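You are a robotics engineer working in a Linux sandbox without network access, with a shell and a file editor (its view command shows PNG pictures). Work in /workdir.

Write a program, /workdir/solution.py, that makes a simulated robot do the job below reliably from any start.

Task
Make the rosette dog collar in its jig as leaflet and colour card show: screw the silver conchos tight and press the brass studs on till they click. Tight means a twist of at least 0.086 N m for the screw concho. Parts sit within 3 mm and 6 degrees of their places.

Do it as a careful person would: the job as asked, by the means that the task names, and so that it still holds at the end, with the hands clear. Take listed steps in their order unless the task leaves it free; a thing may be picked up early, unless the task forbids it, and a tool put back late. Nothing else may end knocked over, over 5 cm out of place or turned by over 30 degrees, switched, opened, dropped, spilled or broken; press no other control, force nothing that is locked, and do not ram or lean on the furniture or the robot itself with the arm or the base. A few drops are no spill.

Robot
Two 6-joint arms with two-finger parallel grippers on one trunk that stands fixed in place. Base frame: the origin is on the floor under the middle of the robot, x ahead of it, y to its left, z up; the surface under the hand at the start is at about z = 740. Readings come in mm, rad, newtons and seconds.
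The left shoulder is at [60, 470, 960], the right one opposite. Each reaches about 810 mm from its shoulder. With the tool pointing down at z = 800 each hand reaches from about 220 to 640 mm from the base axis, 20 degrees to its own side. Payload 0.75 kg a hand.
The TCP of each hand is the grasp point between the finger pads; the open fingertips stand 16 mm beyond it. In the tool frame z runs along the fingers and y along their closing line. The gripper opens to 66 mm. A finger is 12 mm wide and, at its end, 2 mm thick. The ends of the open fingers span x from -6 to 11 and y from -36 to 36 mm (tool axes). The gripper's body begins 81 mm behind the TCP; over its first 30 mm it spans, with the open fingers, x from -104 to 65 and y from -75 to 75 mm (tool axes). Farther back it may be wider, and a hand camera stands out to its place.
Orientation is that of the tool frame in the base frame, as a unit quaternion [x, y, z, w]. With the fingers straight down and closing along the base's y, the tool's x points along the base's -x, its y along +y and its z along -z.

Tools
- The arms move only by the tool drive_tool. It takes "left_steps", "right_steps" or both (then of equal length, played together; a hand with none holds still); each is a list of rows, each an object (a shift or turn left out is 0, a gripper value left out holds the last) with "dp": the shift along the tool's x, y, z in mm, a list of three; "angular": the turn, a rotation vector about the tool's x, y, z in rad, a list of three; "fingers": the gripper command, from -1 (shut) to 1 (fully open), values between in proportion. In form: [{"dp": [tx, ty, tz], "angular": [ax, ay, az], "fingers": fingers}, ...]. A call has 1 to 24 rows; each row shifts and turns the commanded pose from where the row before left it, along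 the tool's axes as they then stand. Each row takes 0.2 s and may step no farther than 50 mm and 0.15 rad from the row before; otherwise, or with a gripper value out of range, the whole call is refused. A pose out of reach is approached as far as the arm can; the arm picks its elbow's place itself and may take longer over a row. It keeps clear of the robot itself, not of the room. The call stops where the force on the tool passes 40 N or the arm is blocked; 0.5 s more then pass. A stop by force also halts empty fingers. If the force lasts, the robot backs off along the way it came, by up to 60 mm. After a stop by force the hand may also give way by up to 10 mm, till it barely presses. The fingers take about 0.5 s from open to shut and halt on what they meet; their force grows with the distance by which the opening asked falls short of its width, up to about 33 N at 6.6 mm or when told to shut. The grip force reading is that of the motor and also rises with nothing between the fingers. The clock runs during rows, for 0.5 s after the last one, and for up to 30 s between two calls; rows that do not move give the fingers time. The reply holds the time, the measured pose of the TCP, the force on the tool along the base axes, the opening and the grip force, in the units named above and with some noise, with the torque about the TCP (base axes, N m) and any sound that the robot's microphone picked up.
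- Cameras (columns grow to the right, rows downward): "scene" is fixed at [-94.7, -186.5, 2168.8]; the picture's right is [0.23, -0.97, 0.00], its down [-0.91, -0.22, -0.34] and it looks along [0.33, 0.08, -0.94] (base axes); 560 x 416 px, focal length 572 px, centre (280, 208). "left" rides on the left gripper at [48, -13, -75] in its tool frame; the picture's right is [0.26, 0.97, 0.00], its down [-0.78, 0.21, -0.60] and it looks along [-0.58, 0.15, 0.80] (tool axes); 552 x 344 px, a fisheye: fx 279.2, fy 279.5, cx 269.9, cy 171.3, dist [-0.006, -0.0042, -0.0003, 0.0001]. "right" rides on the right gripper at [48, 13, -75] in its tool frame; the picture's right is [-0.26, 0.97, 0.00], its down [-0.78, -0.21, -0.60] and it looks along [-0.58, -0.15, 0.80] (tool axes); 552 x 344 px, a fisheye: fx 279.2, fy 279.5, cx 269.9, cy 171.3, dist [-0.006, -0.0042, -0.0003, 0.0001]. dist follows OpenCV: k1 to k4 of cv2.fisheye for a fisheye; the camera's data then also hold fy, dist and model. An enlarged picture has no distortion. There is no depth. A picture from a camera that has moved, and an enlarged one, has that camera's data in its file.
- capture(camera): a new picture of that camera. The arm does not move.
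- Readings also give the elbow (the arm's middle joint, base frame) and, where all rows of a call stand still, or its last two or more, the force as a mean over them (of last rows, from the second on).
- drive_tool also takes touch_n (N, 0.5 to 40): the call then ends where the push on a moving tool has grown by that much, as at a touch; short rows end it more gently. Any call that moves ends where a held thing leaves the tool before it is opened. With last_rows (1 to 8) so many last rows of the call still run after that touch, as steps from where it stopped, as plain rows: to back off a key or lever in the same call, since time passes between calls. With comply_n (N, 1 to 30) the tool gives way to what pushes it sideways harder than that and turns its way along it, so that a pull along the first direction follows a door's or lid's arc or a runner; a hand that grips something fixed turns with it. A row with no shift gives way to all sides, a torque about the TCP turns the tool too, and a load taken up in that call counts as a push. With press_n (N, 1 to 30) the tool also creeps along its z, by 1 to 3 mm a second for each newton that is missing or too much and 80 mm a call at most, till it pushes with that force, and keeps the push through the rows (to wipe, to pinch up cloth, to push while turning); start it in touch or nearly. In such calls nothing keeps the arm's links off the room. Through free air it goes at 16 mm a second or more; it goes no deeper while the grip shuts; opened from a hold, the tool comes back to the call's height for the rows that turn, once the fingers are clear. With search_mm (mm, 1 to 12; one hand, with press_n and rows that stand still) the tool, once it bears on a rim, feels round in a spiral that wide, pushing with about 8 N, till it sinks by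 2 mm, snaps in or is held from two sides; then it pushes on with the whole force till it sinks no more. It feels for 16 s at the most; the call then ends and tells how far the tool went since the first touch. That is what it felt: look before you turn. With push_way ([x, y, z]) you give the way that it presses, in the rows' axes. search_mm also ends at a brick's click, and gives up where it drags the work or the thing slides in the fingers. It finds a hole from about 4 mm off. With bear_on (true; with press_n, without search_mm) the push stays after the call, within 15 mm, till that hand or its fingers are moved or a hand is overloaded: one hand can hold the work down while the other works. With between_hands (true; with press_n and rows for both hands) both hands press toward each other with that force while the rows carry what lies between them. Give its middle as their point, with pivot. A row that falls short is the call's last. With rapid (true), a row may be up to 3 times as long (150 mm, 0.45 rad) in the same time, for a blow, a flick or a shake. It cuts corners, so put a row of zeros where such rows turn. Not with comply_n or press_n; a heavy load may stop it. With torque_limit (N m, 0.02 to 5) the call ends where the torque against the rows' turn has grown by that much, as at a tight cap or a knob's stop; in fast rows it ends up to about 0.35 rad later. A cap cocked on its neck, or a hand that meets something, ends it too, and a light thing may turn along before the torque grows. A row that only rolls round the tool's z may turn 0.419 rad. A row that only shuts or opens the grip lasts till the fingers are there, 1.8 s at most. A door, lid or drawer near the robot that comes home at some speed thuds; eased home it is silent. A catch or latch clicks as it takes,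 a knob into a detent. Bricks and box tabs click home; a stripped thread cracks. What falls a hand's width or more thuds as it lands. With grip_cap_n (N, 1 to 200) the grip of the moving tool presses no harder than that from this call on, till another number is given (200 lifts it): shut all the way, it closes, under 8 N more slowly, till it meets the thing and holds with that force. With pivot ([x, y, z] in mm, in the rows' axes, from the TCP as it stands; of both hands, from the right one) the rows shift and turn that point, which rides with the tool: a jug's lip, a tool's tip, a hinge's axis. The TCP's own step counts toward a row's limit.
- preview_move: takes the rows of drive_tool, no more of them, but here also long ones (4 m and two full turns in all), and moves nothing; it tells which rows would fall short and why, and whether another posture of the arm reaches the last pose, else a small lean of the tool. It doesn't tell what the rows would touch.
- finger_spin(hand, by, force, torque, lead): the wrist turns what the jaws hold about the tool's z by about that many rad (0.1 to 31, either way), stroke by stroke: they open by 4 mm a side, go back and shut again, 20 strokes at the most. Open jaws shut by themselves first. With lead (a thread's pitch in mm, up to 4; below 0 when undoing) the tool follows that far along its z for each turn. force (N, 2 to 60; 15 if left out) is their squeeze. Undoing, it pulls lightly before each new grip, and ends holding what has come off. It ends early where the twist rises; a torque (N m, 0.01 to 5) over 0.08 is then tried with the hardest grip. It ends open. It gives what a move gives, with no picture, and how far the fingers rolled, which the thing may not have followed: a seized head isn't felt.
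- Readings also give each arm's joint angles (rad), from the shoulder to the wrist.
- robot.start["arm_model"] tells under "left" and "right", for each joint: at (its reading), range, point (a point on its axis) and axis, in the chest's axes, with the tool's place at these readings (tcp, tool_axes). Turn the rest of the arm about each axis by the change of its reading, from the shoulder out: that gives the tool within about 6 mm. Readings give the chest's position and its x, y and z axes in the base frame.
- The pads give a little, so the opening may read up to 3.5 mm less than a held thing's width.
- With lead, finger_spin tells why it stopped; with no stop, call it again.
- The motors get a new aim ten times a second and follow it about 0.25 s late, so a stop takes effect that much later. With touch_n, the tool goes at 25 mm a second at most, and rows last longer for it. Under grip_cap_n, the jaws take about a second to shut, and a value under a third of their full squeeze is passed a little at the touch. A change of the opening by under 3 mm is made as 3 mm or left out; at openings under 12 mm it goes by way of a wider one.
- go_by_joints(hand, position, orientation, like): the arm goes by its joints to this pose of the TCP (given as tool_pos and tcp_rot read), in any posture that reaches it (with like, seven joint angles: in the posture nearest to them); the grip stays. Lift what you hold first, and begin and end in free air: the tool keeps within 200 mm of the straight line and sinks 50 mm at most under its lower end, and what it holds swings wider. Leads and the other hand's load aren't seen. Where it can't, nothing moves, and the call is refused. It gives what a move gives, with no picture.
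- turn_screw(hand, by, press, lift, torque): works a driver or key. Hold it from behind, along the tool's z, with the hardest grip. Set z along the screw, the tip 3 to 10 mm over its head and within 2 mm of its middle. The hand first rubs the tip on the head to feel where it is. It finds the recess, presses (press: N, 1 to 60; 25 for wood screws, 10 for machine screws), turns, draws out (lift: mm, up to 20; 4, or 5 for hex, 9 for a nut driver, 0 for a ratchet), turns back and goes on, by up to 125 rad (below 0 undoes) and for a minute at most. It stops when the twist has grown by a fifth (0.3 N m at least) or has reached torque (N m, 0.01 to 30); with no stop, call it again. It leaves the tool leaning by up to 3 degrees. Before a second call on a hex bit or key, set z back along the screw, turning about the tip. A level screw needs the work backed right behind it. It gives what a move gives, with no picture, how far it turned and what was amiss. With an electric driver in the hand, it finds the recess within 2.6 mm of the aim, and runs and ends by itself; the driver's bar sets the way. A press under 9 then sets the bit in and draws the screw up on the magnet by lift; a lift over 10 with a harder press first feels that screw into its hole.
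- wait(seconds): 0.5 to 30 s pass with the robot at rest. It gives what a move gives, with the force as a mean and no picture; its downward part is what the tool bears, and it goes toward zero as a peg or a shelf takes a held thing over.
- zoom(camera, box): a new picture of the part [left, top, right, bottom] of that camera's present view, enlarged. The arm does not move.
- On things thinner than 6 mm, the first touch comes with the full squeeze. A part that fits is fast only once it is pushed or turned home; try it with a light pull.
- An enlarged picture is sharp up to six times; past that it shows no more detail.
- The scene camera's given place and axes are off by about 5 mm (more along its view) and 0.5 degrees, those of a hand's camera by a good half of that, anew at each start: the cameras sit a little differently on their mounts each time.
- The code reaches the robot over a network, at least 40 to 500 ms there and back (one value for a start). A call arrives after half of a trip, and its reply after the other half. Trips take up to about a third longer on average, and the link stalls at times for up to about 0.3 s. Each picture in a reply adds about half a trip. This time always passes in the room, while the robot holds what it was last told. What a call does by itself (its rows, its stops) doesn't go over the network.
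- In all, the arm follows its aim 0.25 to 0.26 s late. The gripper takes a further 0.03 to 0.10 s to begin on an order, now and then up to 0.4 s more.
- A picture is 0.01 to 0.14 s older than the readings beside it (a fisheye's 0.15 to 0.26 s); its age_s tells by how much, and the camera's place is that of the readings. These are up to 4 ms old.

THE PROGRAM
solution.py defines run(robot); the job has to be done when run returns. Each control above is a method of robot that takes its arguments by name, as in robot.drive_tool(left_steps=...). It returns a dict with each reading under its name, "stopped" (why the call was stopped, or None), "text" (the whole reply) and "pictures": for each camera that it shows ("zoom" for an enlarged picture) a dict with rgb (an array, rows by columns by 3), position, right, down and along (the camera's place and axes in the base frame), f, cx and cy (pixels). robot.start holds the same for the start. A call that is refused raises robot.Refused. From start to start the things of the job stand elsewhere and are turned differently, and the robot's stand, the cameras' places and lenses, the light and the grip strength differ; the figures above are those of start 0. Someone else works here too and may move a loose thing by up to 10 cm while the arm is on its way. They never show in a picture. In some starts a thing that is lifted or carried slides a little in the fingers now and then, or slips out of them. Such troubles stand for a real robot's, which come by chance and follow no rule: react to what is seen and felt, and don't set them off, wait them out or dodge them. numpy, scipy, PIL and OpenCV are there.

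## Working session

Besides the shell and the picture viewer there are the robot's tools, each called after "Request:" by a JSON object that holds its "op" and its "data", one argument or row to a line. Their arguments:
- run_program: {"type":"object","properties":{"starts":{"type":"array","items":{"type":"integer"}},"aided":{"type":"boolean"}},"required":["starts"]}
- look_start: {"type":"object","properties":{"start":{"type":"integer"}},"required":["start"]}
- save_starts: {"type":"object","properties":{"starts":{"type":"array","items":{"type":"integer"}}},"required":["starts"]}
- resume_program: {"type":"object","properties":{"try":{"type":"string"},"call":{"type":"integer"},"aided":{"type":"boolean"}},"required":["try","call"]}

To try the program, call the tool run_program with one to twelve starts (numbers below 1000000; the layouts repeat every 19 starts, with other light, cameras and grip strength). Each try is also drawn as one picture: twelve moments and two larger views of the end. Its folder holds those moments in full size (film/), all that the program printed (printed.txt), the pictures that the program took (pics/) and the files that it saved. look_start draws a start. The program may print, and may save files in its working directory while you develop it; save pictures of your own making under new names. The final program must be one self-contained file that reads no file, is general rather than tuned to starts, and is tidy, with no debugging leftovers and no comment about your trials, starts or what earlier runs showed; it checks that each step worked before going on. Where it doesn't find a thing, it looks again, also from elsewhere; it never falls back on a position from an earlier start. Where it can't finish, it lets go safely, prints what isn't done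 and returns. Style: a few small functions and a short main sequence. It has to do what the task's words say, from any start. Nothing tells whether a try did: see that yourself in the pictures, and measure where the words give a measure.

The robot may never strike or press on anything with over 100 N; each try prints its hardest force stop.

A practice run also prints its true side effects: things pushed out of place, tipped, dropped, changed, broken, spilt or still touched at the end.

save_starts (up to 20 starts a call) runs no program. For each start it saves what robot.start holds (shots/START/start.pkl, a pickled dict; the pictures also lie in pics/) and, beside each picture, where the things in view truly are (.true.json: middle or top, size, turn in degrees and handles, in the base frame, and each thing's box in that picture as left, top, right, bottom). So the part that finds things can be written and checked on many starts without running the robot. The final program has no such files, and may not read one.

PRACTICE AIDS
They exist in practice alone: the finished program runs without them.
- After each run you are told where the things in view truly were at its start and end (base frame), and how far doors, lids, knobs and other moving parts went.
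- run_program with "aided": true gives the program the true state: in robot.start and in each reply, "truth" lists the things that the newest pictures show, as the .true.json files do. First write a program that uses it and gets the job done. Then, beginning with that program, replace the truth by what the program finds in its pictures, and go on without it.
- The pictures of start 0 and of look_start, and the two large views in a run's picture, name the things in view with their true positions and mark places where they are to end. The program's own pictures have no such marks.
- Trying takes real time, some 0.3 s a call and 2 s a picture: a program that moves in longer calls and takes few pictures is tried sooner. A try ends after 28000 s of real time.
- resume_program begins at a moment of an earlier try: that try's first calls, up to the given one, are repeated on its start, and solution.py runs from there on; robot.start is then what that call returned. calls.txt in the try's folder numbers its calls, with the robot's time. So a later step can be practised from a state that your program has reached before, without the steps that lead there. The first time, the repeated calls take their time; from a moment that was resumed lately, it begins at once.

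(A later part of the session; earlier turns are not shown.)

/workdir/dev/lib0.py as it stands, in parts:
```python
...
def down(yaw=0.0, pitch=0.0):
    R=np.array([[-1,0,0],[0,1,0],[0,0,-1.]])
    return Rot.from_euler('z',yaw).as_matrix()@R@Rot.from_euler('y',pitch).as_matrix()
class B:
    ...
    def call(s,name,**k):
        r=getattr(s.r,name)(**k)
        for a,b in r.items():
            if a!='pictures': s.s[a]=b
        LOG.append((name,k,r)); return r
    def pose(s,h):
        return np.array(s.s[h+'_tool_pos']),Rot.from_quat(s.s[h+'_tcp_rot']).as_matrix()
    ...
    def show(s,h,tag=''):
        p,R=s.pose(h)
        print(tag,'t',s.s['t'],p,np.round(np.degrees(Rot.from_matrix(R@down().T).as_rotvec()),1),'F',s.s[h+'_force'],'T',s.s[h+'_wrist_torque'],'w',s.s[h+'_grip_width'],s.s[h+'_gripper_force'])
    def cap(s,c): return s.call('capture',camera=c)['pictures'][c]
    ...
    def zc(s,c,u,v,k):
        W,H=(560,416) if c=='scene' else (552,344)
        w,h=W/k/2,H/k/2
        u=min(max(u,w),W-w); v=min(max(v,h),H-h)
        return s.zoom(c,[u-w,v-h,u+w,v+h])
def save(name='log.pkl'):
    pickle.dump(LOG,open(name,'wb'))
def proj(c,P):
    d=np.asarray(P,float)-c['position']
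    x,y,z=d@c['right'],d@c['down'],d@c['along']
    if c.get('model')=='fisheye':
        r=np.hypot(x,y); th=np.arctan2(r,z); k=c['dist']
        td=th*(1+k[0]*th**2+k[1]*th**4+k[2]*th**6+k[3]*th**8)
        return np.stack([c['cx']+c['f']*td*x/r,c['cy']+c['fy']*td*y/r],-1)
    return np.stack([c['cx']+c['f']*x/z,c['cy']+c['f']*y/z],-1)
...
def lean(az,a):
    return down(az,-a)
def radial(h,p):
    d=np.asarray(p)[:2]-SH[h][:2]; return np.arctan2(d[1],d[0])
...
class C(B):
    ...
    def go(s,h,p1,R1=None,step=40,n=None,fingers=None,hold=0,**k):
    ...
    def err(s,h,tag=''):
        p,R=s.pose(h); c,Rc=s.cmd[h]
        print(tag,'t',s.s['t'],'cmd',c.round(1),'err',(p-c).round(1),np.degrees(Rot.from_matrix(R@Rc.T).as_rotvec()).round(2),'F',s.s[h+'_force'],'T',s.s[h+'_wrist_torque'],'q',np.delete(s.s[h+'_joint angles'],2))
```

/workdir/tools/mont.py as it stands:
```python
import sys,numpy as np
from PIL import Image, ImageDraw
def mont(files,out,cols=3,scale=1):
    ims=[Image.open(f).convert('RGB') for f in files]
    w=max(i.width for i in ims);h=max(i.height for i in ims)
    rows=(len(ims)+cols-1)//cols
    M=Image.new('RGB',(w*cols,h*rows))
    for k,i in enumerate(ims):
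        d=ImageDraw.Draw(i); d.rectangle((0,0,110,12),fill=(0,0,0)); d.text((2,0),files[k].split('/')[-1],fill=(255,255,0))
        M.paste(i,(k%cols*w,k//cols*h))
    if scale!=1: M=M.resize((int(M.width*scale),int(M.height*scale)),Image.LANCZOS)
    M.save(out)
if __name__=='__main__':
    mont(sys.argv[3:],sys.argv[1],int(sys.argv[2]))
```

```bash
cd /workdir; sed -e 's/ T \[[^]]*\]//' -e 's/cmd \[[^]]*\]//' runs/007_start8/printed.txt | grep -v wrist | head -130 | cut -c1-130; python3 tools/mont.py /tmp/m.png 4 $(ls runs/007_start8/pics/*left.png | head -20)
```

```text
 t 3.7  err [-3.5  0.9  2.8] [0.25 0.12 0.23] F [-12.1, 8.9, 0.1] q [ 0.654  0.534  1.335 -0.003  1.101  0.009]
0.56 0.68
 t 5.1  err [-1.2  2.8  2.4] [0.02 0.03 0.28] F [-10.3, 8.8, 1.2] q [ 0.698  0.639  1.325 -0.002  0.831  0.003]
0.39 0.74
 t 6.6  err [-2.6  0.7  2.1] [0.24 0.4  0.  ] F [-13.4, 9.5, 1.9] q [0.658 0.749 1.251 0.002 0.714 0.   ]
0.4 0.6
 t 8.0  err [-2.9  0.4  2.5] [-0.12  0.33 -0.2 ] F [-13.8, 8.7, 3.0] q [ 0.62   0.85   1.159  0.007  0.613 -0.005]
0.35 0.64
 t 9.6  err [0.9 1.2 2.1] [0.23 0.19 0.28] F [-17.8, 16.0, 3.2] q [ 0.735  1.061  0.796 -0.005  0.628  0.007]
0.4 0.55
 t 11.4  err [ -3.5   2.9 -22.2] [1.44 1.48 0.28] F [14.1, -13.1, -6.0] q [ 0.728  0.97   1.019 -0.426  0.724  0.778]
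0.5 0.61
 t 13.9  err [-1.2 -0.5  2. ] [ 0.06  0.03 -0.14] F [-16.5, 10.1, 2.1] q [ 0.562  0.923  1.038  0.424  0.714 -0.778]
0.7 0.6
 t 16.1  err [-1.6 -1.7 -0.9] [-0.17 -0.07 -0.18] F [-11.7, 7.1, 0.7] q [ 0.543  0.927  0.911  0.002  1.215 -0.002]
0.52 0.48
 t 17.9  err [ -3.1   2.4 -19.6] [0.94 1.55 0.05] F [13.5, -8.2, -5.0] q [ 0.586  0.862  1.121 -0.166  0.977  0.649]
0.44 0.57
 t 20.6  err [-3.5  0.9 -9.6] [0.18 1.17 0.06] F [-10.2, 5.0, -2.5] q [ 0.492  0.838  1.136  0.176  0.972 -0.654]
0.59 0.47
 t 22.6  err [ -3.    2.2 -17.2] [0.63 1.56 0.26] F [13.3, -8.0, -6.5] q [ 0.539  0.689  1.562  0.009  0.309 -0.005]
0.48 0.47
 t 24.6  err [0.  1.1 2.4] [-0.06 -0.46  0.35] F [-12.3, 14.3, 1.4] q [ 0.812  0.85   1.066 -0.007  1.133  0.009]
0.53 0.54
 t 26.2  err [ -1.7   2.5 -16.9] [1.21 1.01 0.13] F [12.1, -11.7, -6.1] q [ 0.81   0.702  1.487 -0.003  0.545  0.003]
0.4 0.5
 t 28.5  err [ -2.1   2.3 -18.1] [ 1.69  1.27 -0.26] F [-1.4, 0.3, -7.0] q [ 0.829  0.609  1.267 -0.003  1.302  0.695]
0.53 0.51
 t 30.9  err [ 1.9 -1.8 -9.6] [0.6  0.84 0.46] F [10.0, -10.2, -1.0] q [ 0.672  0.328  1.531  0.     1.304 -0.342]
0.6 0.74
 t 33.5  err [ 2.  -3.8  6.1] [-0.57 -0.57 -0.05] F [2.4, -2.0, 3.5] q [0.529 0.469 1.682 0.005 0.976 0.522]
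0.64 0.67
 t 36.2  err [0.3 1.  0.8] [ 0.17 -0.19  0.3 ] F [-11.9, 15.5, -0.2] q [ 0.937  0.808  1.122 -0.009  0.862  0.009]
0.7 0.68
 t 38.0  err [ -2.3  -0.4 -17.4] [1.08 1.1  0.02] F [13.5, -12.2, -3.7] q [ 0.703  0.688  1.302 -0.003  0.831  0.005]
0.46 0.55
 t 39.6  err [-1.5  0.3  1.8] [ 0.23  0.55 -0.04] F [-13.8, 10.6, 3.7] q [ 0.668  0.911  1.098  0.003  0.515 -0.002]
r t 40.5  err [-1.1  0.1  1.5] [ 0.2   0.44 -0.02] F [-13.6, 10.9, 2.7] q [ 0.668  0.916  1.091  0.002  0.515 -0.002]
r t 41.2  err [-0.8 -0.1  1.4] [ 0.15  0.31 -0.05] F [-15.4, 11.8, 2.9] q [0.668 0.92  1.082 0.002 0.515 0.   ]
r t 42.0  err [-0.9 -0.2  2. ] [ 0.11  0.2  -0.04] F [-15.5, 12.3, 1.7] q [0.668 0.922 1.079 0.002 0.518 0.   ]
r t 42.8  err [-0.7 -0.1  2.5] [ 0.11  0.2  -0.04] F [-15.8, 11.9, 2.9] q [0.668 0.925 1.07  0.002 0.522 0.   ]
r t 43.6  err [-0.6 -0.   2.4] [ 0.11  0.2  -0.04] F [-15.1, 11.9, 3.0] q [0.668 0.929 1.063 0.002 0.525 0.   ]
r t 44.3  err [-0.9  0.   1.8] [ 0.11  0.2  -0.04] F [-14.8, 11.0, 2.2] q [0.668 0.934 1.056 0.002 0.529 0.   ]
r t 45.1  err [-0.4 -0.1  1.9] [ 0.11  0.2  -0.04] F [-15.6, 12.2, 3.8] q [0.668 0.939 1.042 0.002 0.536 0.   ]
r t 45.9  err [-0.8 -0.   2.2] [0.08 0.21 0.07] F [-14.9, 11.4, 3.5] q [0.668 0.942 1.037 0.002 0.539 0.   ]
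r t 46.7  err [ 0.1 -0.8  2.3] [0.08 0.21 0.07] F [-2.3, 2.1, 2.3] q [0.668 0.942 1.035 0.002 0.539 0.   ]
r t 47.4  err [ 0.9 -1.3  1.8] [0.08 0.21 0.07] F [5.4, -4.7, 1.7] q [0.668 0.942 1.038 0.002 0.538 0.   ]
r t 48.2  err [ 0.2 -0.6 -1.6] [0.27 0.42 0.11] F [6.6, -6.2, 0.9] q [0.668 0.942 1.049 0.002 0.531 0.   ]
r t 48.9  err [ 0.9 -1.1 -1.9] [0.27 0.42 0.11] F [6.4, -5.8, 1.1] q [0.668 0.942 1.049 0.002 0.531 0.   ]
r t 49.8  err [-0.1 -0.2 -5.5] [0.49 0.61 0.06] F [9.0, -7.6, 0.0] q [0.668 0.942 1.061 0.002 0.525 0.   ]
r t 50.5  err [-0.3  0.1 -7.6] [0.49 0.73 0.15] F [9.7, -8.3, -0.3] q [0.667 0.942 1.066 0.002 0.522 0.   ]
r t 51.3  err [-0.1  0.  -8.7] [0.56 0.82 0.03] F [10.1, -8.4, -0.6] q [ 0.667  0.942  1.072  0.002  0.52  -0.002]
r t 52.0  err [ -1.3   0.9 -12.2] [0.78 1.12 0.07] F [12.4, -9.7, -2.2] q [ 0.667  0.941  1.082  0.002  0.517 -0.002]
r t 52.9  err [ -1.5   1.2 -14.5] [0.96 1.33 0.11] F [12.4, -9.7, -2.6] q [ 0.667  0.941  1.089  0.002  0.511 -0.002]
r t 53.6  err [ -1.6   1.1 -15.6] [1.   1.43 0.1 ] F [13.9, -10.9, -3.7] q [ 0.667  0.941  1.094  0.002  0.51  -0.002]
r t 54.4  err [ -2.1   1.8 -18. ] [1.05 1.57 0.13] F [13.8, -10.9, -3.7] q [ 0.667  0.941  1.103  0.002  0.504 -0.002]
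r t 55.1  err [ -1.8   1.4 -18.9] [1.19 1.63 0.15] F [14.8, -11.5, -4.7] q [ 0.667  0.939  1.107  0.002  0.503 -0.002]
r t 56.0  err [ -2.2   1.9 -20.9] [1.19 1.63 0.15] F [14.8, -12.3, -5.5] q [ 0.667  0.939  1.114  0.002  0.499 -0.002]
r t 56.7  err [ -3.3   2.5 -23.4] [1.41 1.82 0.09] F [15.7, -12.2, -6.3] q [ 0.667  0.937  1.124  0.003  0.492 -0.002]
r t 57.5  err [ -3.    2.4 -23.2] [1.41 1.82 0.09] F [16.5, -12.9, -7.2] q [ 0.667  0.934  1.131  0.003  0.49  -0.002]
r t 58.2  err [ -2.8   2.5 -23. ] [1.41 1.82 0.09] F [15.3, -12.0, -5.8] q [ 0.667  0.93   1.138  0.003  0.487 -0.002]
r t 59.1  err [ -3.8   3.4 -22.8] [1.41 1.82 0.09] F [5.7, -4.2, -5.4] q [ 0.667  0.929  1.14   0.003  0.485 -0.002]
r t 59.8  err [ -4.7   4.  -22.6] [1.44 1.93 0.08] F [-3.0, 2.8, -5.0] q [ 0.667  0.929  1.14   0.002  0.487 -0.002]
r t 60.6  err [ -4.1   3.4 -20.1] [1.22 1.74 0.14] F [-5.6, 4.4, -3.8] q [ 0.667  0.929  1.133  0.002  0.489 -0.002]
r t 61.4  err [ -3.6   3.1 -17.8] [1.05 1.57 0.13] F [-6.3, 4.7, -3.5] q [ 0.667  0.929  1.126  0.002  0.494 -0.002]
r t 62.3  err [ -4.    3.5 -17.3] [1.05 1.57 0.13] F [-5.1, 5.2, -2.5] q [ 0.667  0.929  1.124  0.002  0.494 -0.002]
r t 63.0  err [ -3.2   2.9 -13.7] [0.96 1.33 0.11] F [-7.4, 6.2, -2.1] q [ 0.667  0.929  1.114  0.002  0.501 -0.002]
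r t 63.8  err [ -2.3   2.1 -10.3] [0.74 1.02 0.08] F [-8.6, 7.1, -1.3] q [ 0.667  0.929  1.101  0.002  0.508 -0.002]
r t 64.7  err [-2.6  2.2 -9.1] [0.74 1.02 0.08] F [-9.6, 8.1, 0.0] q [ 0.667  0.929  1.098  0.002  0.508 -0.002]
t t 65.5  err [-2.   0.5 -7.2] [0.57 0.96 0.16] F [-10.7, 7.9, -0.9] q [0.667 0.929 1.093 0.002 0.511 0.   ]
t t 66.4  err [-2.1 -0.1 -6.9] [0.56 0.82 0.03] F [-5.4, 3.3, 1.4] q [ 0.667  0.929  1.093  0.002  0.511 -0.003]
t t 67.1  err [-2.1  0.2 -7.1] [0.56 0.82 0.03] F [-2.9, 0.7, 0.1] q [ 0.663  0.929  1.093  0.005  0.511 -0.007]
t t 67.9  err [-1.8  0.4 -6.9] [0.66 0.78 0.07] F [-1.9, 0.7, -1.3] q [ 0.661  0.929  1.093  0.009  0.511 -0.012]
t t 68.7  err [-1.8  0.3 -6.8] [ 0.59  0.8  -0.07] F [-3.5, 1.5, 0.0] q [ 0.66   0.929  1.091  0.01   0.511 -0.016]
t t 69.5  err [-1.6  0.2 -6.7] [ 0.59  0.8  -0.07] F [-3.1, 1.3, 0.1] q [ 0.658  0.929  1.091  0.012  0.511 -0.019]
t t 70.2  err [-1.7  0.3 -6.7] [ 0.59  0.8  -0.07] F [-3.4, 1.7, 0.9] q [ 0.656  0.929  1.091  0.014  0.511 -0.023]
t t 71.0  err [-1.5  0.5 -6.5] [0.66 0.78 0.07] F [-4.4, 2.6, 0.2] q [ 0.654  0.929  1.091  0.017  0.511 -0.026]
t t 71.8  err [-0.7  1.3 -6.3] [0.62 0.68 0.08] F [-5.4, 4.3, 0.4] q [ 0.654  0.929  1.091  0.017  0.511 -0.026]
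t t 72.6  err [-0.   2.  -6.2] [0.52 0.71 0.04] F [-6.5, 5.7, 0.2] q [ 0.654  0.929  1.089  0.017  0.511 -0.026]
t t 73.3  err [ 0.4  2.5 -6.1] [0.49 0.73 0.15] F [1.2, 0.4, -0.8] q [ 0.654  0.929  1.089  0.016  0.511 -0.023]
t t 74.1  err [-0.1  2.  -6. ] [0.49 0.73 0.15] F [-0.5, 0.9, 0.1] q [ 0.658  0.929  1.091  0.012  0.511 -0.019]
t t 74.9  err [-0.1  1.7 -6.1] [0.49 0.73 0.15] F [0.2, 0.3, -0.2] q [ 0.66   0.929  1.091  0.01   0.511 -0.014]
t t 75.7  err [ 0.2  2.  -6.2] [0.49 0.73 0.15] F [1.8, -0.6, 0.8] q [ 0.661  0.929  1.091  0.009  0.511 -0.012]
t t 76.4  err [-0.3  1.6 -6.1] [0.49 0.73 0.15] F [0.1, 0.2, 0.4] q [ 0.663  0.929  1.091  0.005  0.511 -0.005]
t t 77.2  err [ 0.1  2.1 -6.1] [0.49 0.73 0.15] F [1.1, 0.5, 0.3] q [ 0.665  0.929  1.091  0.003  0.511 -0.005]
t t 78.0  err [ 0.   1.7 -6.2] [0.49 0.73 0.15] F [0.6, 0.4, 0.3] q [0.667 0.929 1.091 0.    0.511 0.   ]
t t 78.8  err [-0.1  1.8 -6. ] [0.49 0.73 0.15] F [0.2, 0.5, -0.2] q [ 0.668  0.929  1.091 -0.002  0.511  0.005]
t t 79.5  err [ 0.6  2.6 -6. ] [0.49 0.73 0.15] F [0.2, 1.2, 0.8] q [ 0.668  0.929  1.091 -0.002  0.511  0.005]
t t 80.3  err [ 0.7  2.5 -6.4] [0.49 0.73 0.15] F [-1.0, 1.2, -0.8] q [ 0.672  0.929  1.091 -0.005  0.511  0.009]
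t t 81.1  err [ 0.6  2.5 -6. ] [0.49 0.73 0.15] F [-0.1, 0.9, 0.1] q [ 0.674  0.929  1.091 -0.007  0.511  0.012]
t t 81.9  err [ 0.6  2.5 -5.8] [0.49 0.73 0.15] F [-1.2, 1.4, -0.5] q [ 0.675  0.929  1.091 -0.009  0.511  0.014]
t t 82.6  err [ 0.7  2.6 -6. ] [0.49 0.73 0.15] F [-0.8, 1.2, -0.5] q [ 0.675  0.929  1.091 -0.012  0.511  0.017]
t t 83.4  err [ 0.8  2.7 -5.8] [0.49 0.73 0.15] F [-1.1, 2.2, 0.8] q [ 0.677  0.929  1.091 -0.014  0.511  0.021]
t t 84.2  err [ 0.   1.8 -5.8] [0.49 0.73 0.15] F [-1.1, 1.9, 0.3] q [ 0.679  0.929  1.091 -0.014  0.511  0.021]
t t 85.0  err [-0.6  1.  -5.7] [0.49 0.73 0.15] F [-0.1, 0.1, 0.2] q [ 0.679  0.929  1.091 -0.014  0.511  0.021]
t t 85.7  err [-1.2  0.2 -5.8] [0.52 0.71 0.04] F [1.3, -1.3, 0.3] q [ 0.679  0.929  1.091 -0.014  0.511  0.021]
t t 86.5  err [-1.5 -0.2 -5.8] [ 0.55  0.7  -0.06] F [1.6, -1.9, -0.6] q [ 0.677  0.929  1.091 -0.012  0.511  0.017]
t t 87.5  err [-1.6 -0.2 -5.8] [ 0.55  0.7  -0.06] F [2.5, -3.1, 0.8] q [ 0.675  0.929  1.091 -0.01   0.511  0.014]
t t 88.2  err [-1.9 -0.5 -5.9] [ 0.55  0.7  -0.06] F [1.8, -1.7, 0.8] q [ 0.674  0.929  1.091 -0.009  0.511  0.012]
t t 89.0  err [-1.2  0.1 -6.2] [0.52 0.71 0.04] F [3.1, -2.1, -0.1] q [ 0.67   0.929  1.091 -0.003  0.511  0.005]
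t t 89.8  err [-1.6 -0.3 -6.2] [0.52 0.71 0.04] F [3.3, -1.6, -0.8] q [ 0.67   0.929  1.091 -0.003  0.511  0.003]
z t 90.6  err [-1.4  0.3 -7.2] [0.52 0.71 0.04] F [-6.2, 4.2, -0.4] q [ 0.668  0.929  1.091 -0.002  0.511  0.002]
z t 91.3  err [-1.6  0.5 -8.3] [0.66 0.78 0.07] F [-6.6, 4.2, -0.3] q [ 0.668  0.929  1.089 -0.002  0.515  0.002]
z t 92.1  err [-1.6  0.5 -9.2] [0.7  0.88 0.05] F [-3.4, 2.3, -0.1] q [ 0.668  0.929  1.089 -0.002  0.515  0.002]
z t 92.8  err [ -1.7   0.7 -10.2] [0.7  0.88 0.05] F [-2.4, 1.6, -1.4] q [ 0.668  0.929  1.089 -0.002  0.517  0.002]
z t 93.7  err [ -1.7   0.8 -11.2] [0.71 0.92 0.09] F [0.2, -1.0, -2.9] q [ 0.668  0.929  1.089 -0.002  0.518  0.002]
z t 94.4  err [ -1.8   1.  -12.2] [0.71 0.92 0.09] F [0.6, -1.5, -2.4] q [ 0.668  0.927  1.089 -0.002  0.518  0.002]
z t 95.2  err [ -1.9   1.2 -13.2] [0.74 1.02 0.08] F [2.5, -2.2, -3.5] q [ 0.668  0.927  1.089 -0.002  0.52   0.002]
z t 96.0  err [ -2.4   1.4 -14.8] [1.   1.31 0.01] F [-4.4, 2.8, -2.3] q [ 0.668  0.927  1.089 -0.002  0.525  0.002]
z t 96.8  err [ -2.3   1.4 -13.5] [ 0.95  1.18 -0.01] F [3.0, -3.2, -3.0] q [ 0.668  0.927  1.089 -0.002  0.525  0.002]
z t 97.5  err [ -2.3   1.4 -12.4] [ 0.95  1.18 -0.01] F [1.9, -3.1, -1.2] q [ 0.668  0.927  1.089 -0.002  0.525  0.002]
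z t 98.3  err [ -2.2   1.4 -10.9] [0.88 1.09 0.1 ] F [0.9, -2.5, -1.2] q [ 0.668  0.927  1.089 -0.002  0.524  0.002]
z t 99.0  err [-2.   1.3 -9.7] [0.88 1.09 0.1 ] F [0.4, -1.5, -1.2] q [ 0.668  0.927  1.089 -0.002  0.524  0.002]
z t 99.9  err [-1.8  1.2 -8.5] [0.81 1.   0.21] F [-1.5, 1.3, -0.5] q [ 0.668  0.927  1.087 -0.002  0.522  0.002]
z t 100.6  err [-1.   0.6 -6.9] [0.63 0.79 0.17] F [3.1, -3.5, -0.9] q [ 0.668  0.927  1.087 -0.002  0.517  0.002]
z t 101.4  err [-1.   0.6 -5.9] [0.63 0.79 0.17] F [-3.1, 3.0, 0.8] q [ 0.668  0.927  1.087 -0.002  0.517  0.002]
z t 102.2  err [-0.5  0.2 -4.5] [0.35 0.66 0.13] F [3.6, -3.1, 1.0] q [0.668 0.927 1.087 0.    0.513 0.002]
z t 103.0  err [-0.5  0.2 -3.5] [0.35 0.66 0.13] F [-1.1, 0.1, 1.0] q [0.668 0.927 1.087 0.    0.513 0.002]
z t 103.7  err [-0.4  0.2 -2.4] [0.35 0.66 0.13] F [-1.5, 0.5, 1.6] q [0.668 0.927 1.087 0.    0.511 0.002]
z t 104.5  err [ 0.1 -0.1 -1. ] [0.27 0.42 0.11] F [4.4, -4.2, 1.3] q [0.668 0.927 1.089 0.    0.508 0.002]
z t 105.2  err [ 0.1 -0.1 -0.2] [0.27 0.42 0.11] F [-1.7, 0.8, 1.2] q [0.668 0.927 1.089 0.    0.508 0.002]
z t 106.1  err [ 0.5 -0.1  1. ] [0.13 0.35 0.09] F [-1.4, 1.0, 2.2] q [0.668 0.927 1.089 0.    0.506 0.002]
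z t 106.8  err [ 0.7 -0.2  2.1] [0.13 0.35 0.09] F [-3.5, 2.7, 2.5] q [0.668 0.927 1.089 0.    0.504 0.002]
z t 107.6  err [ 1.  -0.4  3.3] [0.08 0.21 0.07] F [-0.5, -1.0, 3.4] q [0.668 0.927 1.089 0.    0.503 0.002]
z t 108.3  err [ 1.1 -0.9  4.3] [0.04 0.11 0.08] F [-2.6, 2.6, 3.9] q [0.668 0.927 1.089 0.    0.499 0.002]
z t 109.2  err [ 1.1 -0.8  3.1] [0.04 0.11 0.08] F [-5.5, 3.7, 3.4] q [0.668 0.929 1.089 0.    0.499 0.002]
z t 109.9  err [ 1.1 -0.8  2. ] [0.04 0.11 0.08] F [-4.3, 3.7, 2.4] q [0.667 0.929 1.089 0.    0.499 0.002]
z t 110.7  err [ 1.1 -0.8  0.9] [0.04 0.11 0.08] F [-4.4, 3.3, 2.5] q [0.667 0.929 1.089 0.    0.499 0.002]
z t 111.4  err [ 0.9 -0.6 -0.3] [0.08 0.21 0.07] F [-3.3, 2.4, 0.6] q [0.667 0.929 1.089 0.    0.501 0.002]
z t 112.2  err [ 0.7 -0.4 -1.5] [0.13 0.35 0.09] F [0.3, -0.2, 0.8] q [0.667 0.929 1.089 0.    0.501 0.002]
```

View /tmp/m.png

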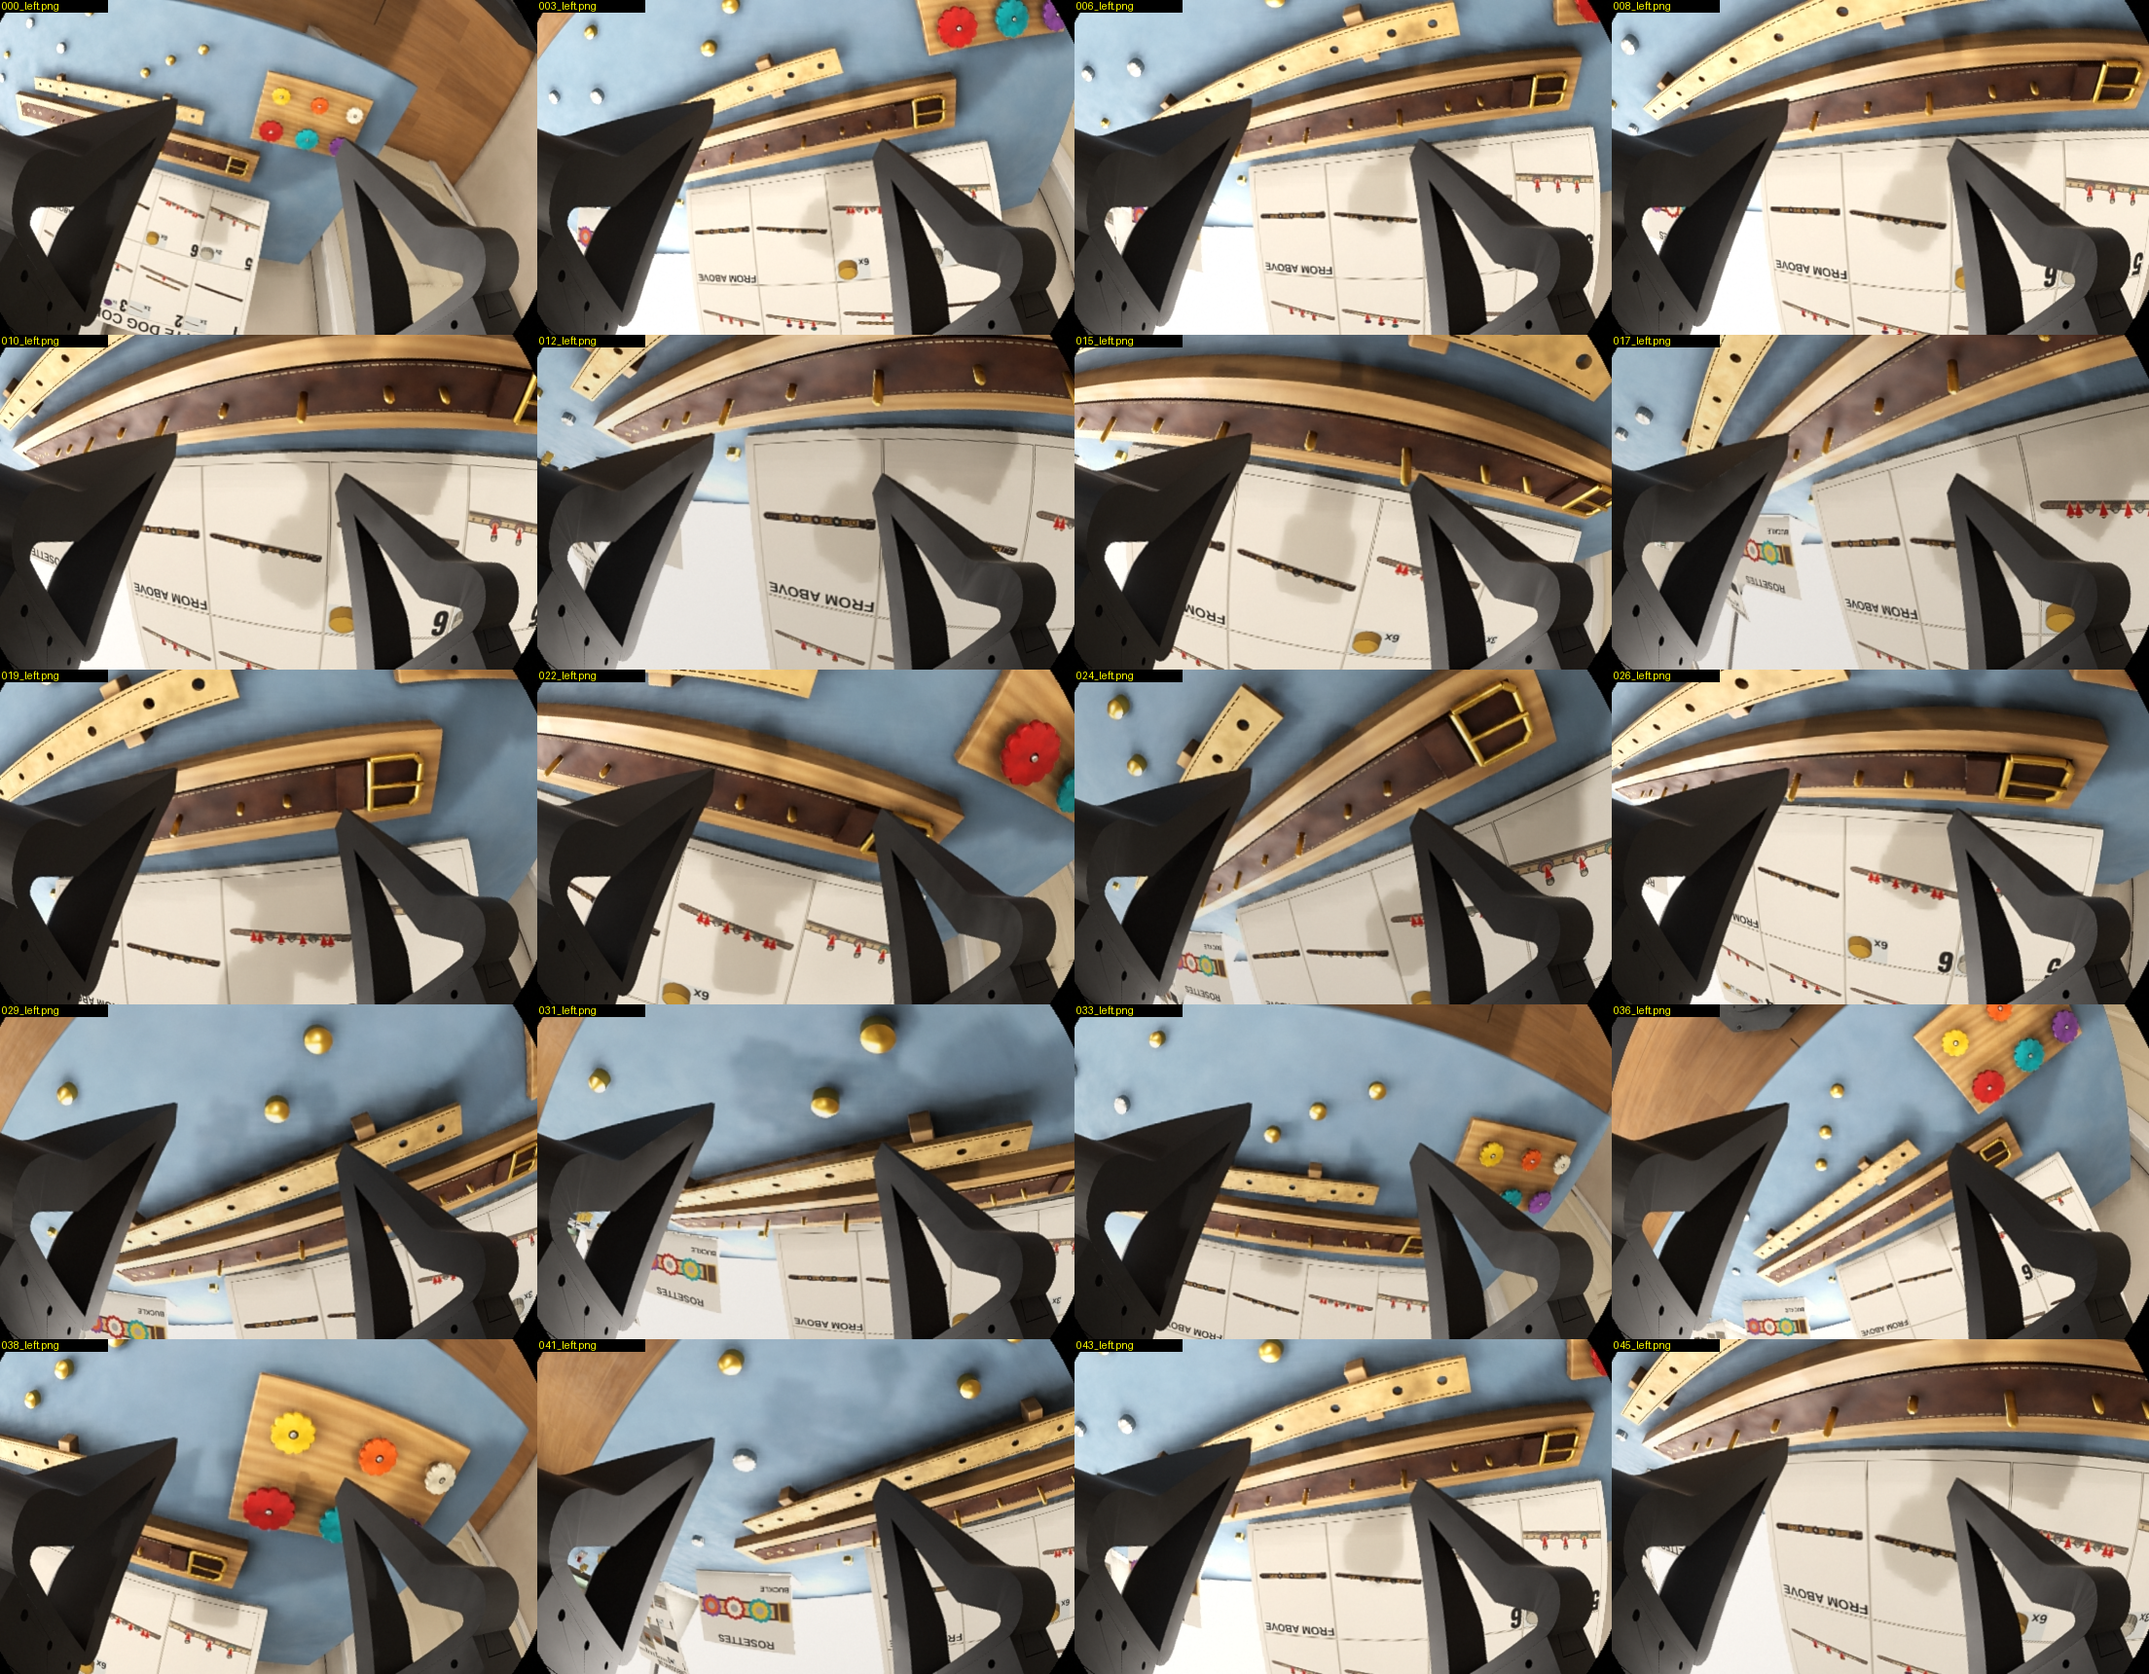

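```bash
cd /workdir; cat > dev/kin.py <<'E'
import numpy as np
from scipy.spatial.transform import Rotation as Rot
def rv(w): return Rot.from_rotvec(w).as_matrix()
class Kin:
    def __init__(s,start,h):
        m=start['arm_model'][h]; k=[0,1,3,4,5,6]
        s.at=np.array(m['at'])[k]; s.pt=np.array(m['point'])[k]+start['chest position']; s.ax=np.array(m['axis'])[k]
        s.ax/=np.linalg.norm(s.ax,axis=1)[:,None]
        s.p=np.array(m['tcp'])+start['chest position']; s.R=Rot.from_matrix(np.array(m['tool_axes']).T).as_matrix()
    def fk(s,q,jac=False):
        R=np.eye(3); t=np.zeros(3); A=[];P=[]
        for i in range(6):
            A.append(R@s.ax[i]); P.append(R@s.pt[i]+t)
            Ri=rv(s.ax[i]*(q[i]-s.at[i])); t=t+R@(s.pt[i]-Ri@s.pt[i]); R=R@Ri
        p=R@s.p+t; A=np.array(A)
        if jac: return p,R@s.R,np.vstack([np.cross(A,p-np.array(P)).T,A.T])
        return p,R@s.R
    def ik(s,p,R,q):
        q=np.array(q,float)
        for _ in range(30):
            p0,R0,J=s.fk(q,True)
            e=np.r_[p-p0,Rot.from_matrix(R@R0.T).as_rotvec()]
            d=np.linalg.solve(J,e); q+=d*min(1,0.3/(abs(d).max()+1e-12))
            if abs(d).max()<1e-7: break
        return q
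E
cat > /tmp/a.py <<'E'
import sys; sys.path.insert(0,'/workdir/dev')
from lib0 import *; from kin import *
np.set_printoptions(linewidth=200,suppress=True)
L=pickle.load(open('/workdir/runs/007_start8/log.pkl','rb')); st=pickle.load(open('/workdir/shots/8/start.pkl','rb'))
K=Kin(st,'left'); D=[]
for n,k,r in L:
    if 'cmd' in r and r['cmd'][0]=='left':
        qr=np.delete(r['left_joint angles'],2); p=np.array(r['left_tool_pos']); R=Rot.from_quat(r['left_tcp_rot']).as_matrix()
        p0,R0,J=K.fk(qr,True); q=K.ik(p,R,qr); qc=K.ik(r['cmd'][1],r['cmd'][2],qr)
        F=r.get('left_mean force',r['left_force'])
        tau=J.T@np.r_[np.array(F)/1000,r['left_wrist_torque']]
        D.append(np.r_[qr,q,qc,tau,p-p0])
D=np.array(D); qr,q,qc,tau=D[:,:6],D[:,6:12],D[:,12:18],D[:,18:24]
print('fk err',D[:,24:].mean(0),D[:,24:].std(0),'q-qr',(q-qr).mean(0).round(4),(q-qr).std(0).round(4))
for j in range(6):
    e=(qc-qr)[:,j]; A=np.c_[e,np.ones(len(e))]; c=np.linalg.lstsq(A,tau[:,j],rcond=None)[0]
    print(j,'K,b',c.round(3),'res',(A@c-tau[:,j]).std().round(3),'e range',e.min().round(4),e.max().round(4))
for i in range(19): print(((qc-qr)[i]*1000).round(1),tau[i].round(2),qr[i])
print()
for i in range(19,51,2): print(((qc-qr)[i]*1000).round(1),tau[i].round(2),qr[i])
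E
python3 /tmp/a.py
```

```text
fk err [0.14222549 0.05970943 0.27113352] [0.29287509 0.29397459 0.49496498] q-qr [-0.0002 -0.0004 -0.0001 -0.0003  0.0001  0.0002] [0.0006 0.0009 0.0015 0.0019 0.0015 0.0022]
0 K,b [-134.832    0.074] res 0.308 e range -0.0047 0.0052
1 K,b [-19.857   0.133] res 1.191 e range -0.0446 0.0132
2 K,b [-258.934    2.785] res 1.535 e range -0.0145 0.0238
3 K,b [-2.978  0.006] res 0.058 e range -0.0085 0.0091
4 K,b [102.519   1.43 ] res 1.426 e range -0.0197 0.0075
5 K,b [9.02  0.014] res 0.036 e range -0.0102 0.0059
[ -3.3  12.7 -11.1   3.   -3.7 -10.2] [ 0.26  1.34  4.42  0.01  3.03 -0.02] [ 0.654  0.534  1.335 -0.003  1.101  0.009]
[  0.8  13.2 -14.5   2.1  -0.3  -4.2] [-0.02  1.38  4.45  0.03  2.93  0.03] [ 0.698  0.639  1.325 -0.002  0.831  0.003]
[ -1.6   8.8  -4.7  -1.9 -11.9  -1.3] [ 0.23  0.94  4.11  0.01  2.81 -0.02] [0.658 0.749 1.251 0.002 0.714 0.   ]
[ -1.9  12.6 -14.   -6.8  -1.8   3.7] [ 0.19  0.84  4.02 -0.01  2.74 -0.01] [ 0.62   0.85   1.159  0.007  0.613 -0.005]
[ -0.4   0.2   7.7   5.2 -13.7  -8.3] [-0.07  1.38  4.17  0.02  3.    0.01] [ 0.735  1.061  0.796 -0.005  0.628  0.007]
[ -1.8 -40.7  13.4   0.7 -10.9  -1.7] [ 0.97  1.62 -1.87  0.09 -1.98  0.03] [ 0.728  0.97   1.019 -0.426  0.724  0.778]
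[-1.9  6.5 -6.4  1.3 -0.3 -0.4] [ 1.38  0.78  3.98 -0.22  2.82 -0.05] [ 0.562  0.923  1.038  0.424  0.714 -0.778]
[-2.9  2.9 -8.3 -2.   7.5  0.9] [ 0.06  2.38  4.57  0.06  3.21 -0.03] [ 0.543  0.927  0.911  0.002  1.215 -0.002]
[  2.  -37.4   7.7  -3.5  -3.    1.7] [ 0.22 -0.5  -4.69 -0.19 -3.61 -0.03] [ 0.586  0.862  1.121 -0.166  0.977  0.649]
[  0.2 -13.1  -7.8  -6.5   2.4   1.1] [ 0.52  2.74  3.73 -0.18  1.85 -0.02] [ 0.492  0.838  1.136  0.176  0.972 -0.654]
[  1.  -31.6   5.2  -8.5  -2.    3.4] [-0.52  1.28 -2.94  0.02 -1.53  0.07] [ 0.539  0.689  1.562  0.009  0.309 -0.005]
[ -1.9  10.4 -10.4   7.    6.2 -10.2] [ 0.24  1.58  4.41  0.06  3.03 -0.01] [ 0.812  0.85   1.066 -0.007  1.133  0.009]
[  0.  -33.7   8.    3.2  -2.2  -4.4] [-0.2   0.96 -3.2  -0.07 -2.01 -0.03] [ 0.81   0.702  1.487 -0.003  0.545  0.003]
[ -1.8 -33.3  -3.8   3.5   1.3   1.7] [ 0.11  2.99  1.71 -0.02 -0.2  -0.01] [ 0.829  0.609  1.267 -0.003  1.302  0.695]
[ -1.2 -29.9  10.   -0.3  -0.8  -8.1] [ 0.12 -0.29 -4.1  -0.04 -3.06 -0.01] [ 0.672  0.328  1.531  0.     1.304 -0.342]
[-4.7 10.6  7.4 -4.5 -2.7  0. ] [ 0.12 -1.79 -1.58  0.   -0.21 -0.04] [0.529 0.469 1.682 0.005 0.976 0.522]
[ -0.2   5.   -5.9   9.1   2.2 -10.2] [-0.09  1.11  4.22 -0.06  2.8  -0.03] [ 0.937  0.808  1.122 -0.009  0.862  0.009]
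[ -4.2 -35.8   8.5   3.1  -0.3  -6.2] [ 0.1   0.37 -3.93 -0.02 -2.93 -0.  ] [ 0.703  0.688  1.302 -0.003  0.831  0.005]
[ -0.7   4.    2.8  -2.7 -16.7   0.6] [-0.04  0.94  3.88  0.08  2.57  0.07] [ 0.668  0.911  1.098  0.003  0.515 -0.002]

[ -0.7   2.8   2.2  -1.7 -12.9   0.6] [-0.12  0.98  4.08  0.06  2.61  0.07] [ 0.668  0.916  1.091  0.002  0.515 -0.002]
[-0.7  4.4 -1.2 -1.7 -8.1 -1.4] [-0.04  1.72  4.84  0.05  2.83  0.04] [0.668 0.922 1.079 0.002 0.518 0.   ]
[-0.7  5.2 -0.8 -1.8 -7.3 -1.3] [0.01 0.68 4.04 0.05 2.51 0.03] [0.668 0.929 1.063 0.002 0.525 0.   ]
[ -0.7   3.1   4.3  -1.8 -10.3  -1.3] [0.07 0.23 3.84 0.02 2.52 0.  ] [0.668 0.939 1.042 0.002 0.536 0.   ]
[ -0.7   0.1  11.3  -1.8 -13.3  -1.3] [-0.17 -0.84  0.2  -0.03  0.47  0.  ] [0.668 0.942 1.035 0.002 0.539 0.   ]
[ -0.7  -7.8  13.2  -1.8 -13.3  -1.3] [ 0.51 -1.72 -2.62  0.08 -1.27  0.  ] [0.668 0.942 1.049 0.002 0.531 0.   ]
[ -0.7 -15.6  16.8  -1.7 -15.1  -1.4] [ 0.25 -1.64 -3.15  0.04 -1.67  0.  ] [0.668 0.942 1.061 0.002 0.525 0.   ]
[  0.3 -23.2  21.2  -1.7 -17.9   0.6] [ 0.24 -1.48 -3.33  0.06 -1.8   0.01] [ 0.667  0.942  1.072  0.002  0.52  -0.002]
[  0.3 -29.7  19.3  -1.7 -16.5   0.6] [-0.08 -0.71 -3.45  0.06 -2.06  0.06] [ 0.667  0.941  1.089  0.002  0.511 -0.002]
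[  0.3 -37.1  20.2  -1.7 -16.9   0.6] [ 0.01 -0.32 -3.61  0.03 -2.19  0.02] [ 0.667  0.941  1.103  0.002  0.504 -0.002]
[  0.3 -42.4  23.8  -1.7 -19.3   0.6] [ 0.31  0.45 -3.55  0.05 -2.34  0.01] [ 0.667  0.939  1.114  0.002  0.499 -0.002]
[  0.3 -44.6  21.3  -2.7 -17.6   0.6] [-0.07  1.19 -3.54  0.05 -2.46  0.05] [ 0.667  0.934  1.131  0.003  0.49  -0.002]
[  0.3 -39.6  12.3  -2.7 -12.6   0.6] [-0.16  2.17 -0.25  0.04 -0.66  0.04] [ 0.667  0.929  1.14   0.003  0.485 -0.002]
[  0.3 -32.4   4.8  -1.7  -9.3   0.6] [0.02 3.52 3.41 0.02 1.39 0.01] [ 0.667  0.929  1.133  0.002  0.489 -0.002]
[  0.3 -25.1  -0.8  -1.7  -6.9   0.6] [-0.66  2.63  2.89 -0.01  1.23  0.07] [ 0.667  0.929  1.124  0.002  0.494 -0.002]
[  0.3 -17.7   7.3  -1.7 -13.5   0.6] [-0.19  2.49  3.6   0.02  1.77  0.04] [ 0.667  0.929  1.101  0.002  0.508 -0.002]
```

```bash
cd /workdir; cat > /tmp/b.py <<'E'
import sys; sys.path.insert(0,'/workdir/dev')
from lib0 import *; from kin import *
L=pickle.load(open('/workdir/runs/007_start8/log.pkl','rb'))
P=[r['pictures']['left'] for n,k,r in L if n=='capture']
J=np.array([589,2,0.])
ims=[]
for i in (0,3,5,7,11,14):
    c=P[i]; im=c['rgb'].copy()
    def line(a,b,col):
        uv=proj(c,np.linspace(a,b,40)); cv2.polylines(im,[np.round(uv*16).astype(np.int32)],False,col,1,cv2.LINE_AA,4)
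    for x in (-30,-16,16,30): line(J+[x,-265,754],J+[x,245,754],(0,255,0))
    for y in (0,42.5,85,125,152,-42.5,-85,-125,-152): line(J+[0,y,752],J+[0,y,765],(255,0,255))
    R=rv([0,0,np.radians(1)]); S=np.array([518,-7,758])
    for x in (-12,12): line(S+R@[x,-168,0],S+R@[x,168,0],(255,0,0))
    for p in [(440,92),(412,137),(468,55),(452,-113),(385,-58),(412,-196)]: line([*p,740],[*p,752],(255,0,0))
    ims.append(im)
cv2.imwrite('/tmp/m.png',np.vstack([np.hstack(ims[:3]),np.hstack(ims[3:])])[...,::-1])
E
python3 /tmp/b.py
```

```text
(no output)
```

View /tmp/m.png

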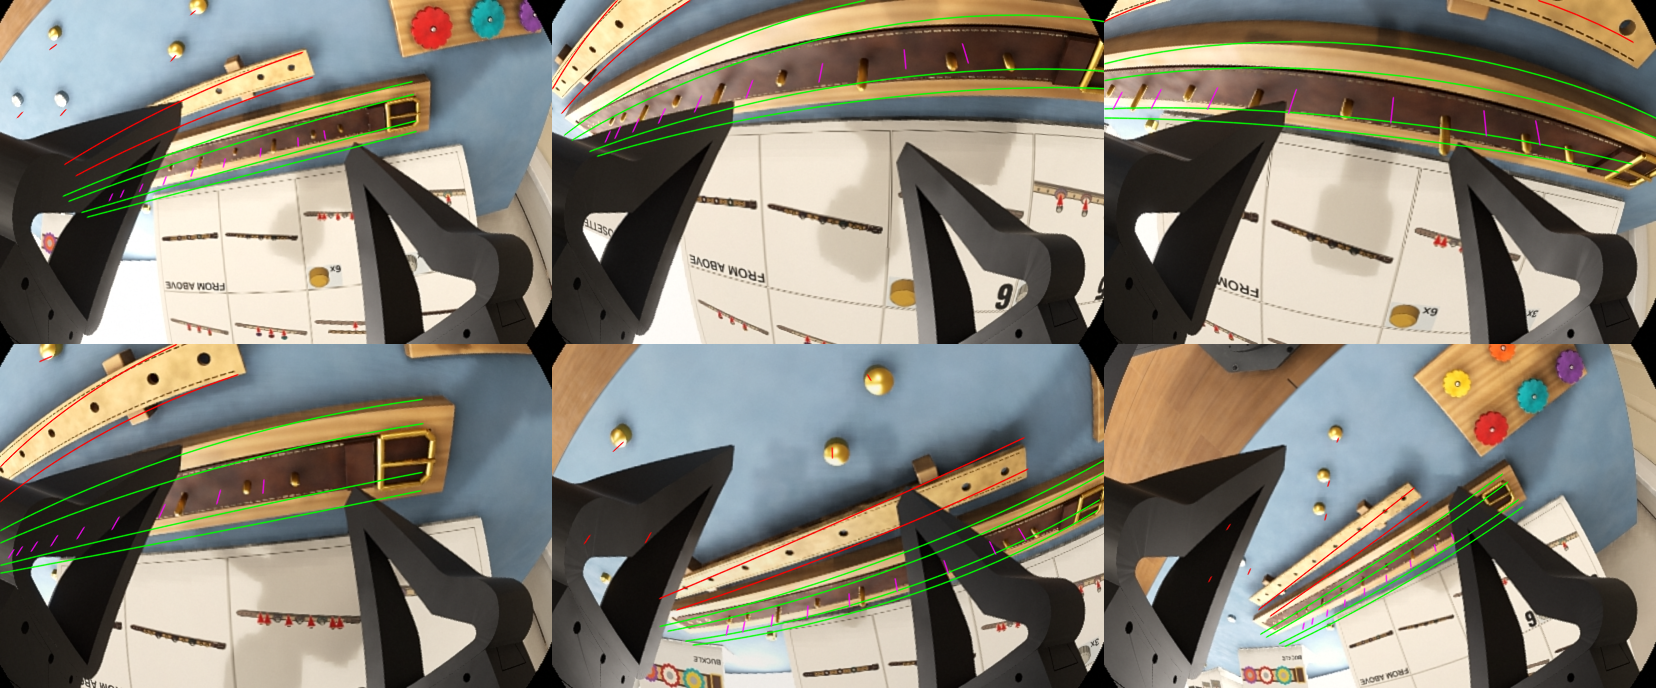

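```bash
cd /workdir; cat > dev/e3.py <<'E'
def run(robot):
    b=C(robot); h='left'; rad=np.radians
    b.go('right',[300,-300,1000],down())
    def at(p,a,dz=0,**k):
        R=lean(radial(h,p)+rad(dz),rad(a)); b.go(h,p,R,hold=2,**k); b.err(h)
    p=np.array([450,200,900.]); R=lean(radial(h,p),0.3)
    r=b.call('go_by_joints',hand=h,position=p.tolist(),orientation=Rot.from_matrix(R).as_quat().tolist()); print(r['text']); b.cmd[h]=(p,R); b.err(h)
    def look(P,k):
        c=b.cap(h); b.zc(h,*proj(c,P),k)
    at([580,100,815],35); 
    at([585,100,800],35); look([589,101,762],4); b.zc(h,*proj(b.cap(h),[589,58,760]),5)
    at([500,150,860],30)
    at([440,92,800],35); at([440,92,785],35); look([440,92,746],5)
    at([440,200,860],30)
    at([500,280,810],35);  look([503,266,760],3)
    at([440,200,900],0,fingers=-1,n=6); look(b.pose(h)[0]+[0,0,-10],3)
    at([440,200,900],0,fingers=-0.5,n=6); look(b.pose(h)[0]+[0,0,-10],3); b.show(h)
    at([400,400,950],0,fingers=1)
    h='right'
    at([452,-113,850],35); at([452,-113,785],35); look([452,-113,745],5)
    at([452,-113,900],20)
    at([560,-100,880],35)
    c=b.cap(h)
    b.zc(h,*proj(c,[680,-100,800]),5)
    b.zc(h,*proj(c,[680,20,800]),5)
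    save()
E
cat dev/lib0.py dev/e3.py > solution.py
```

```text
(no output)
```

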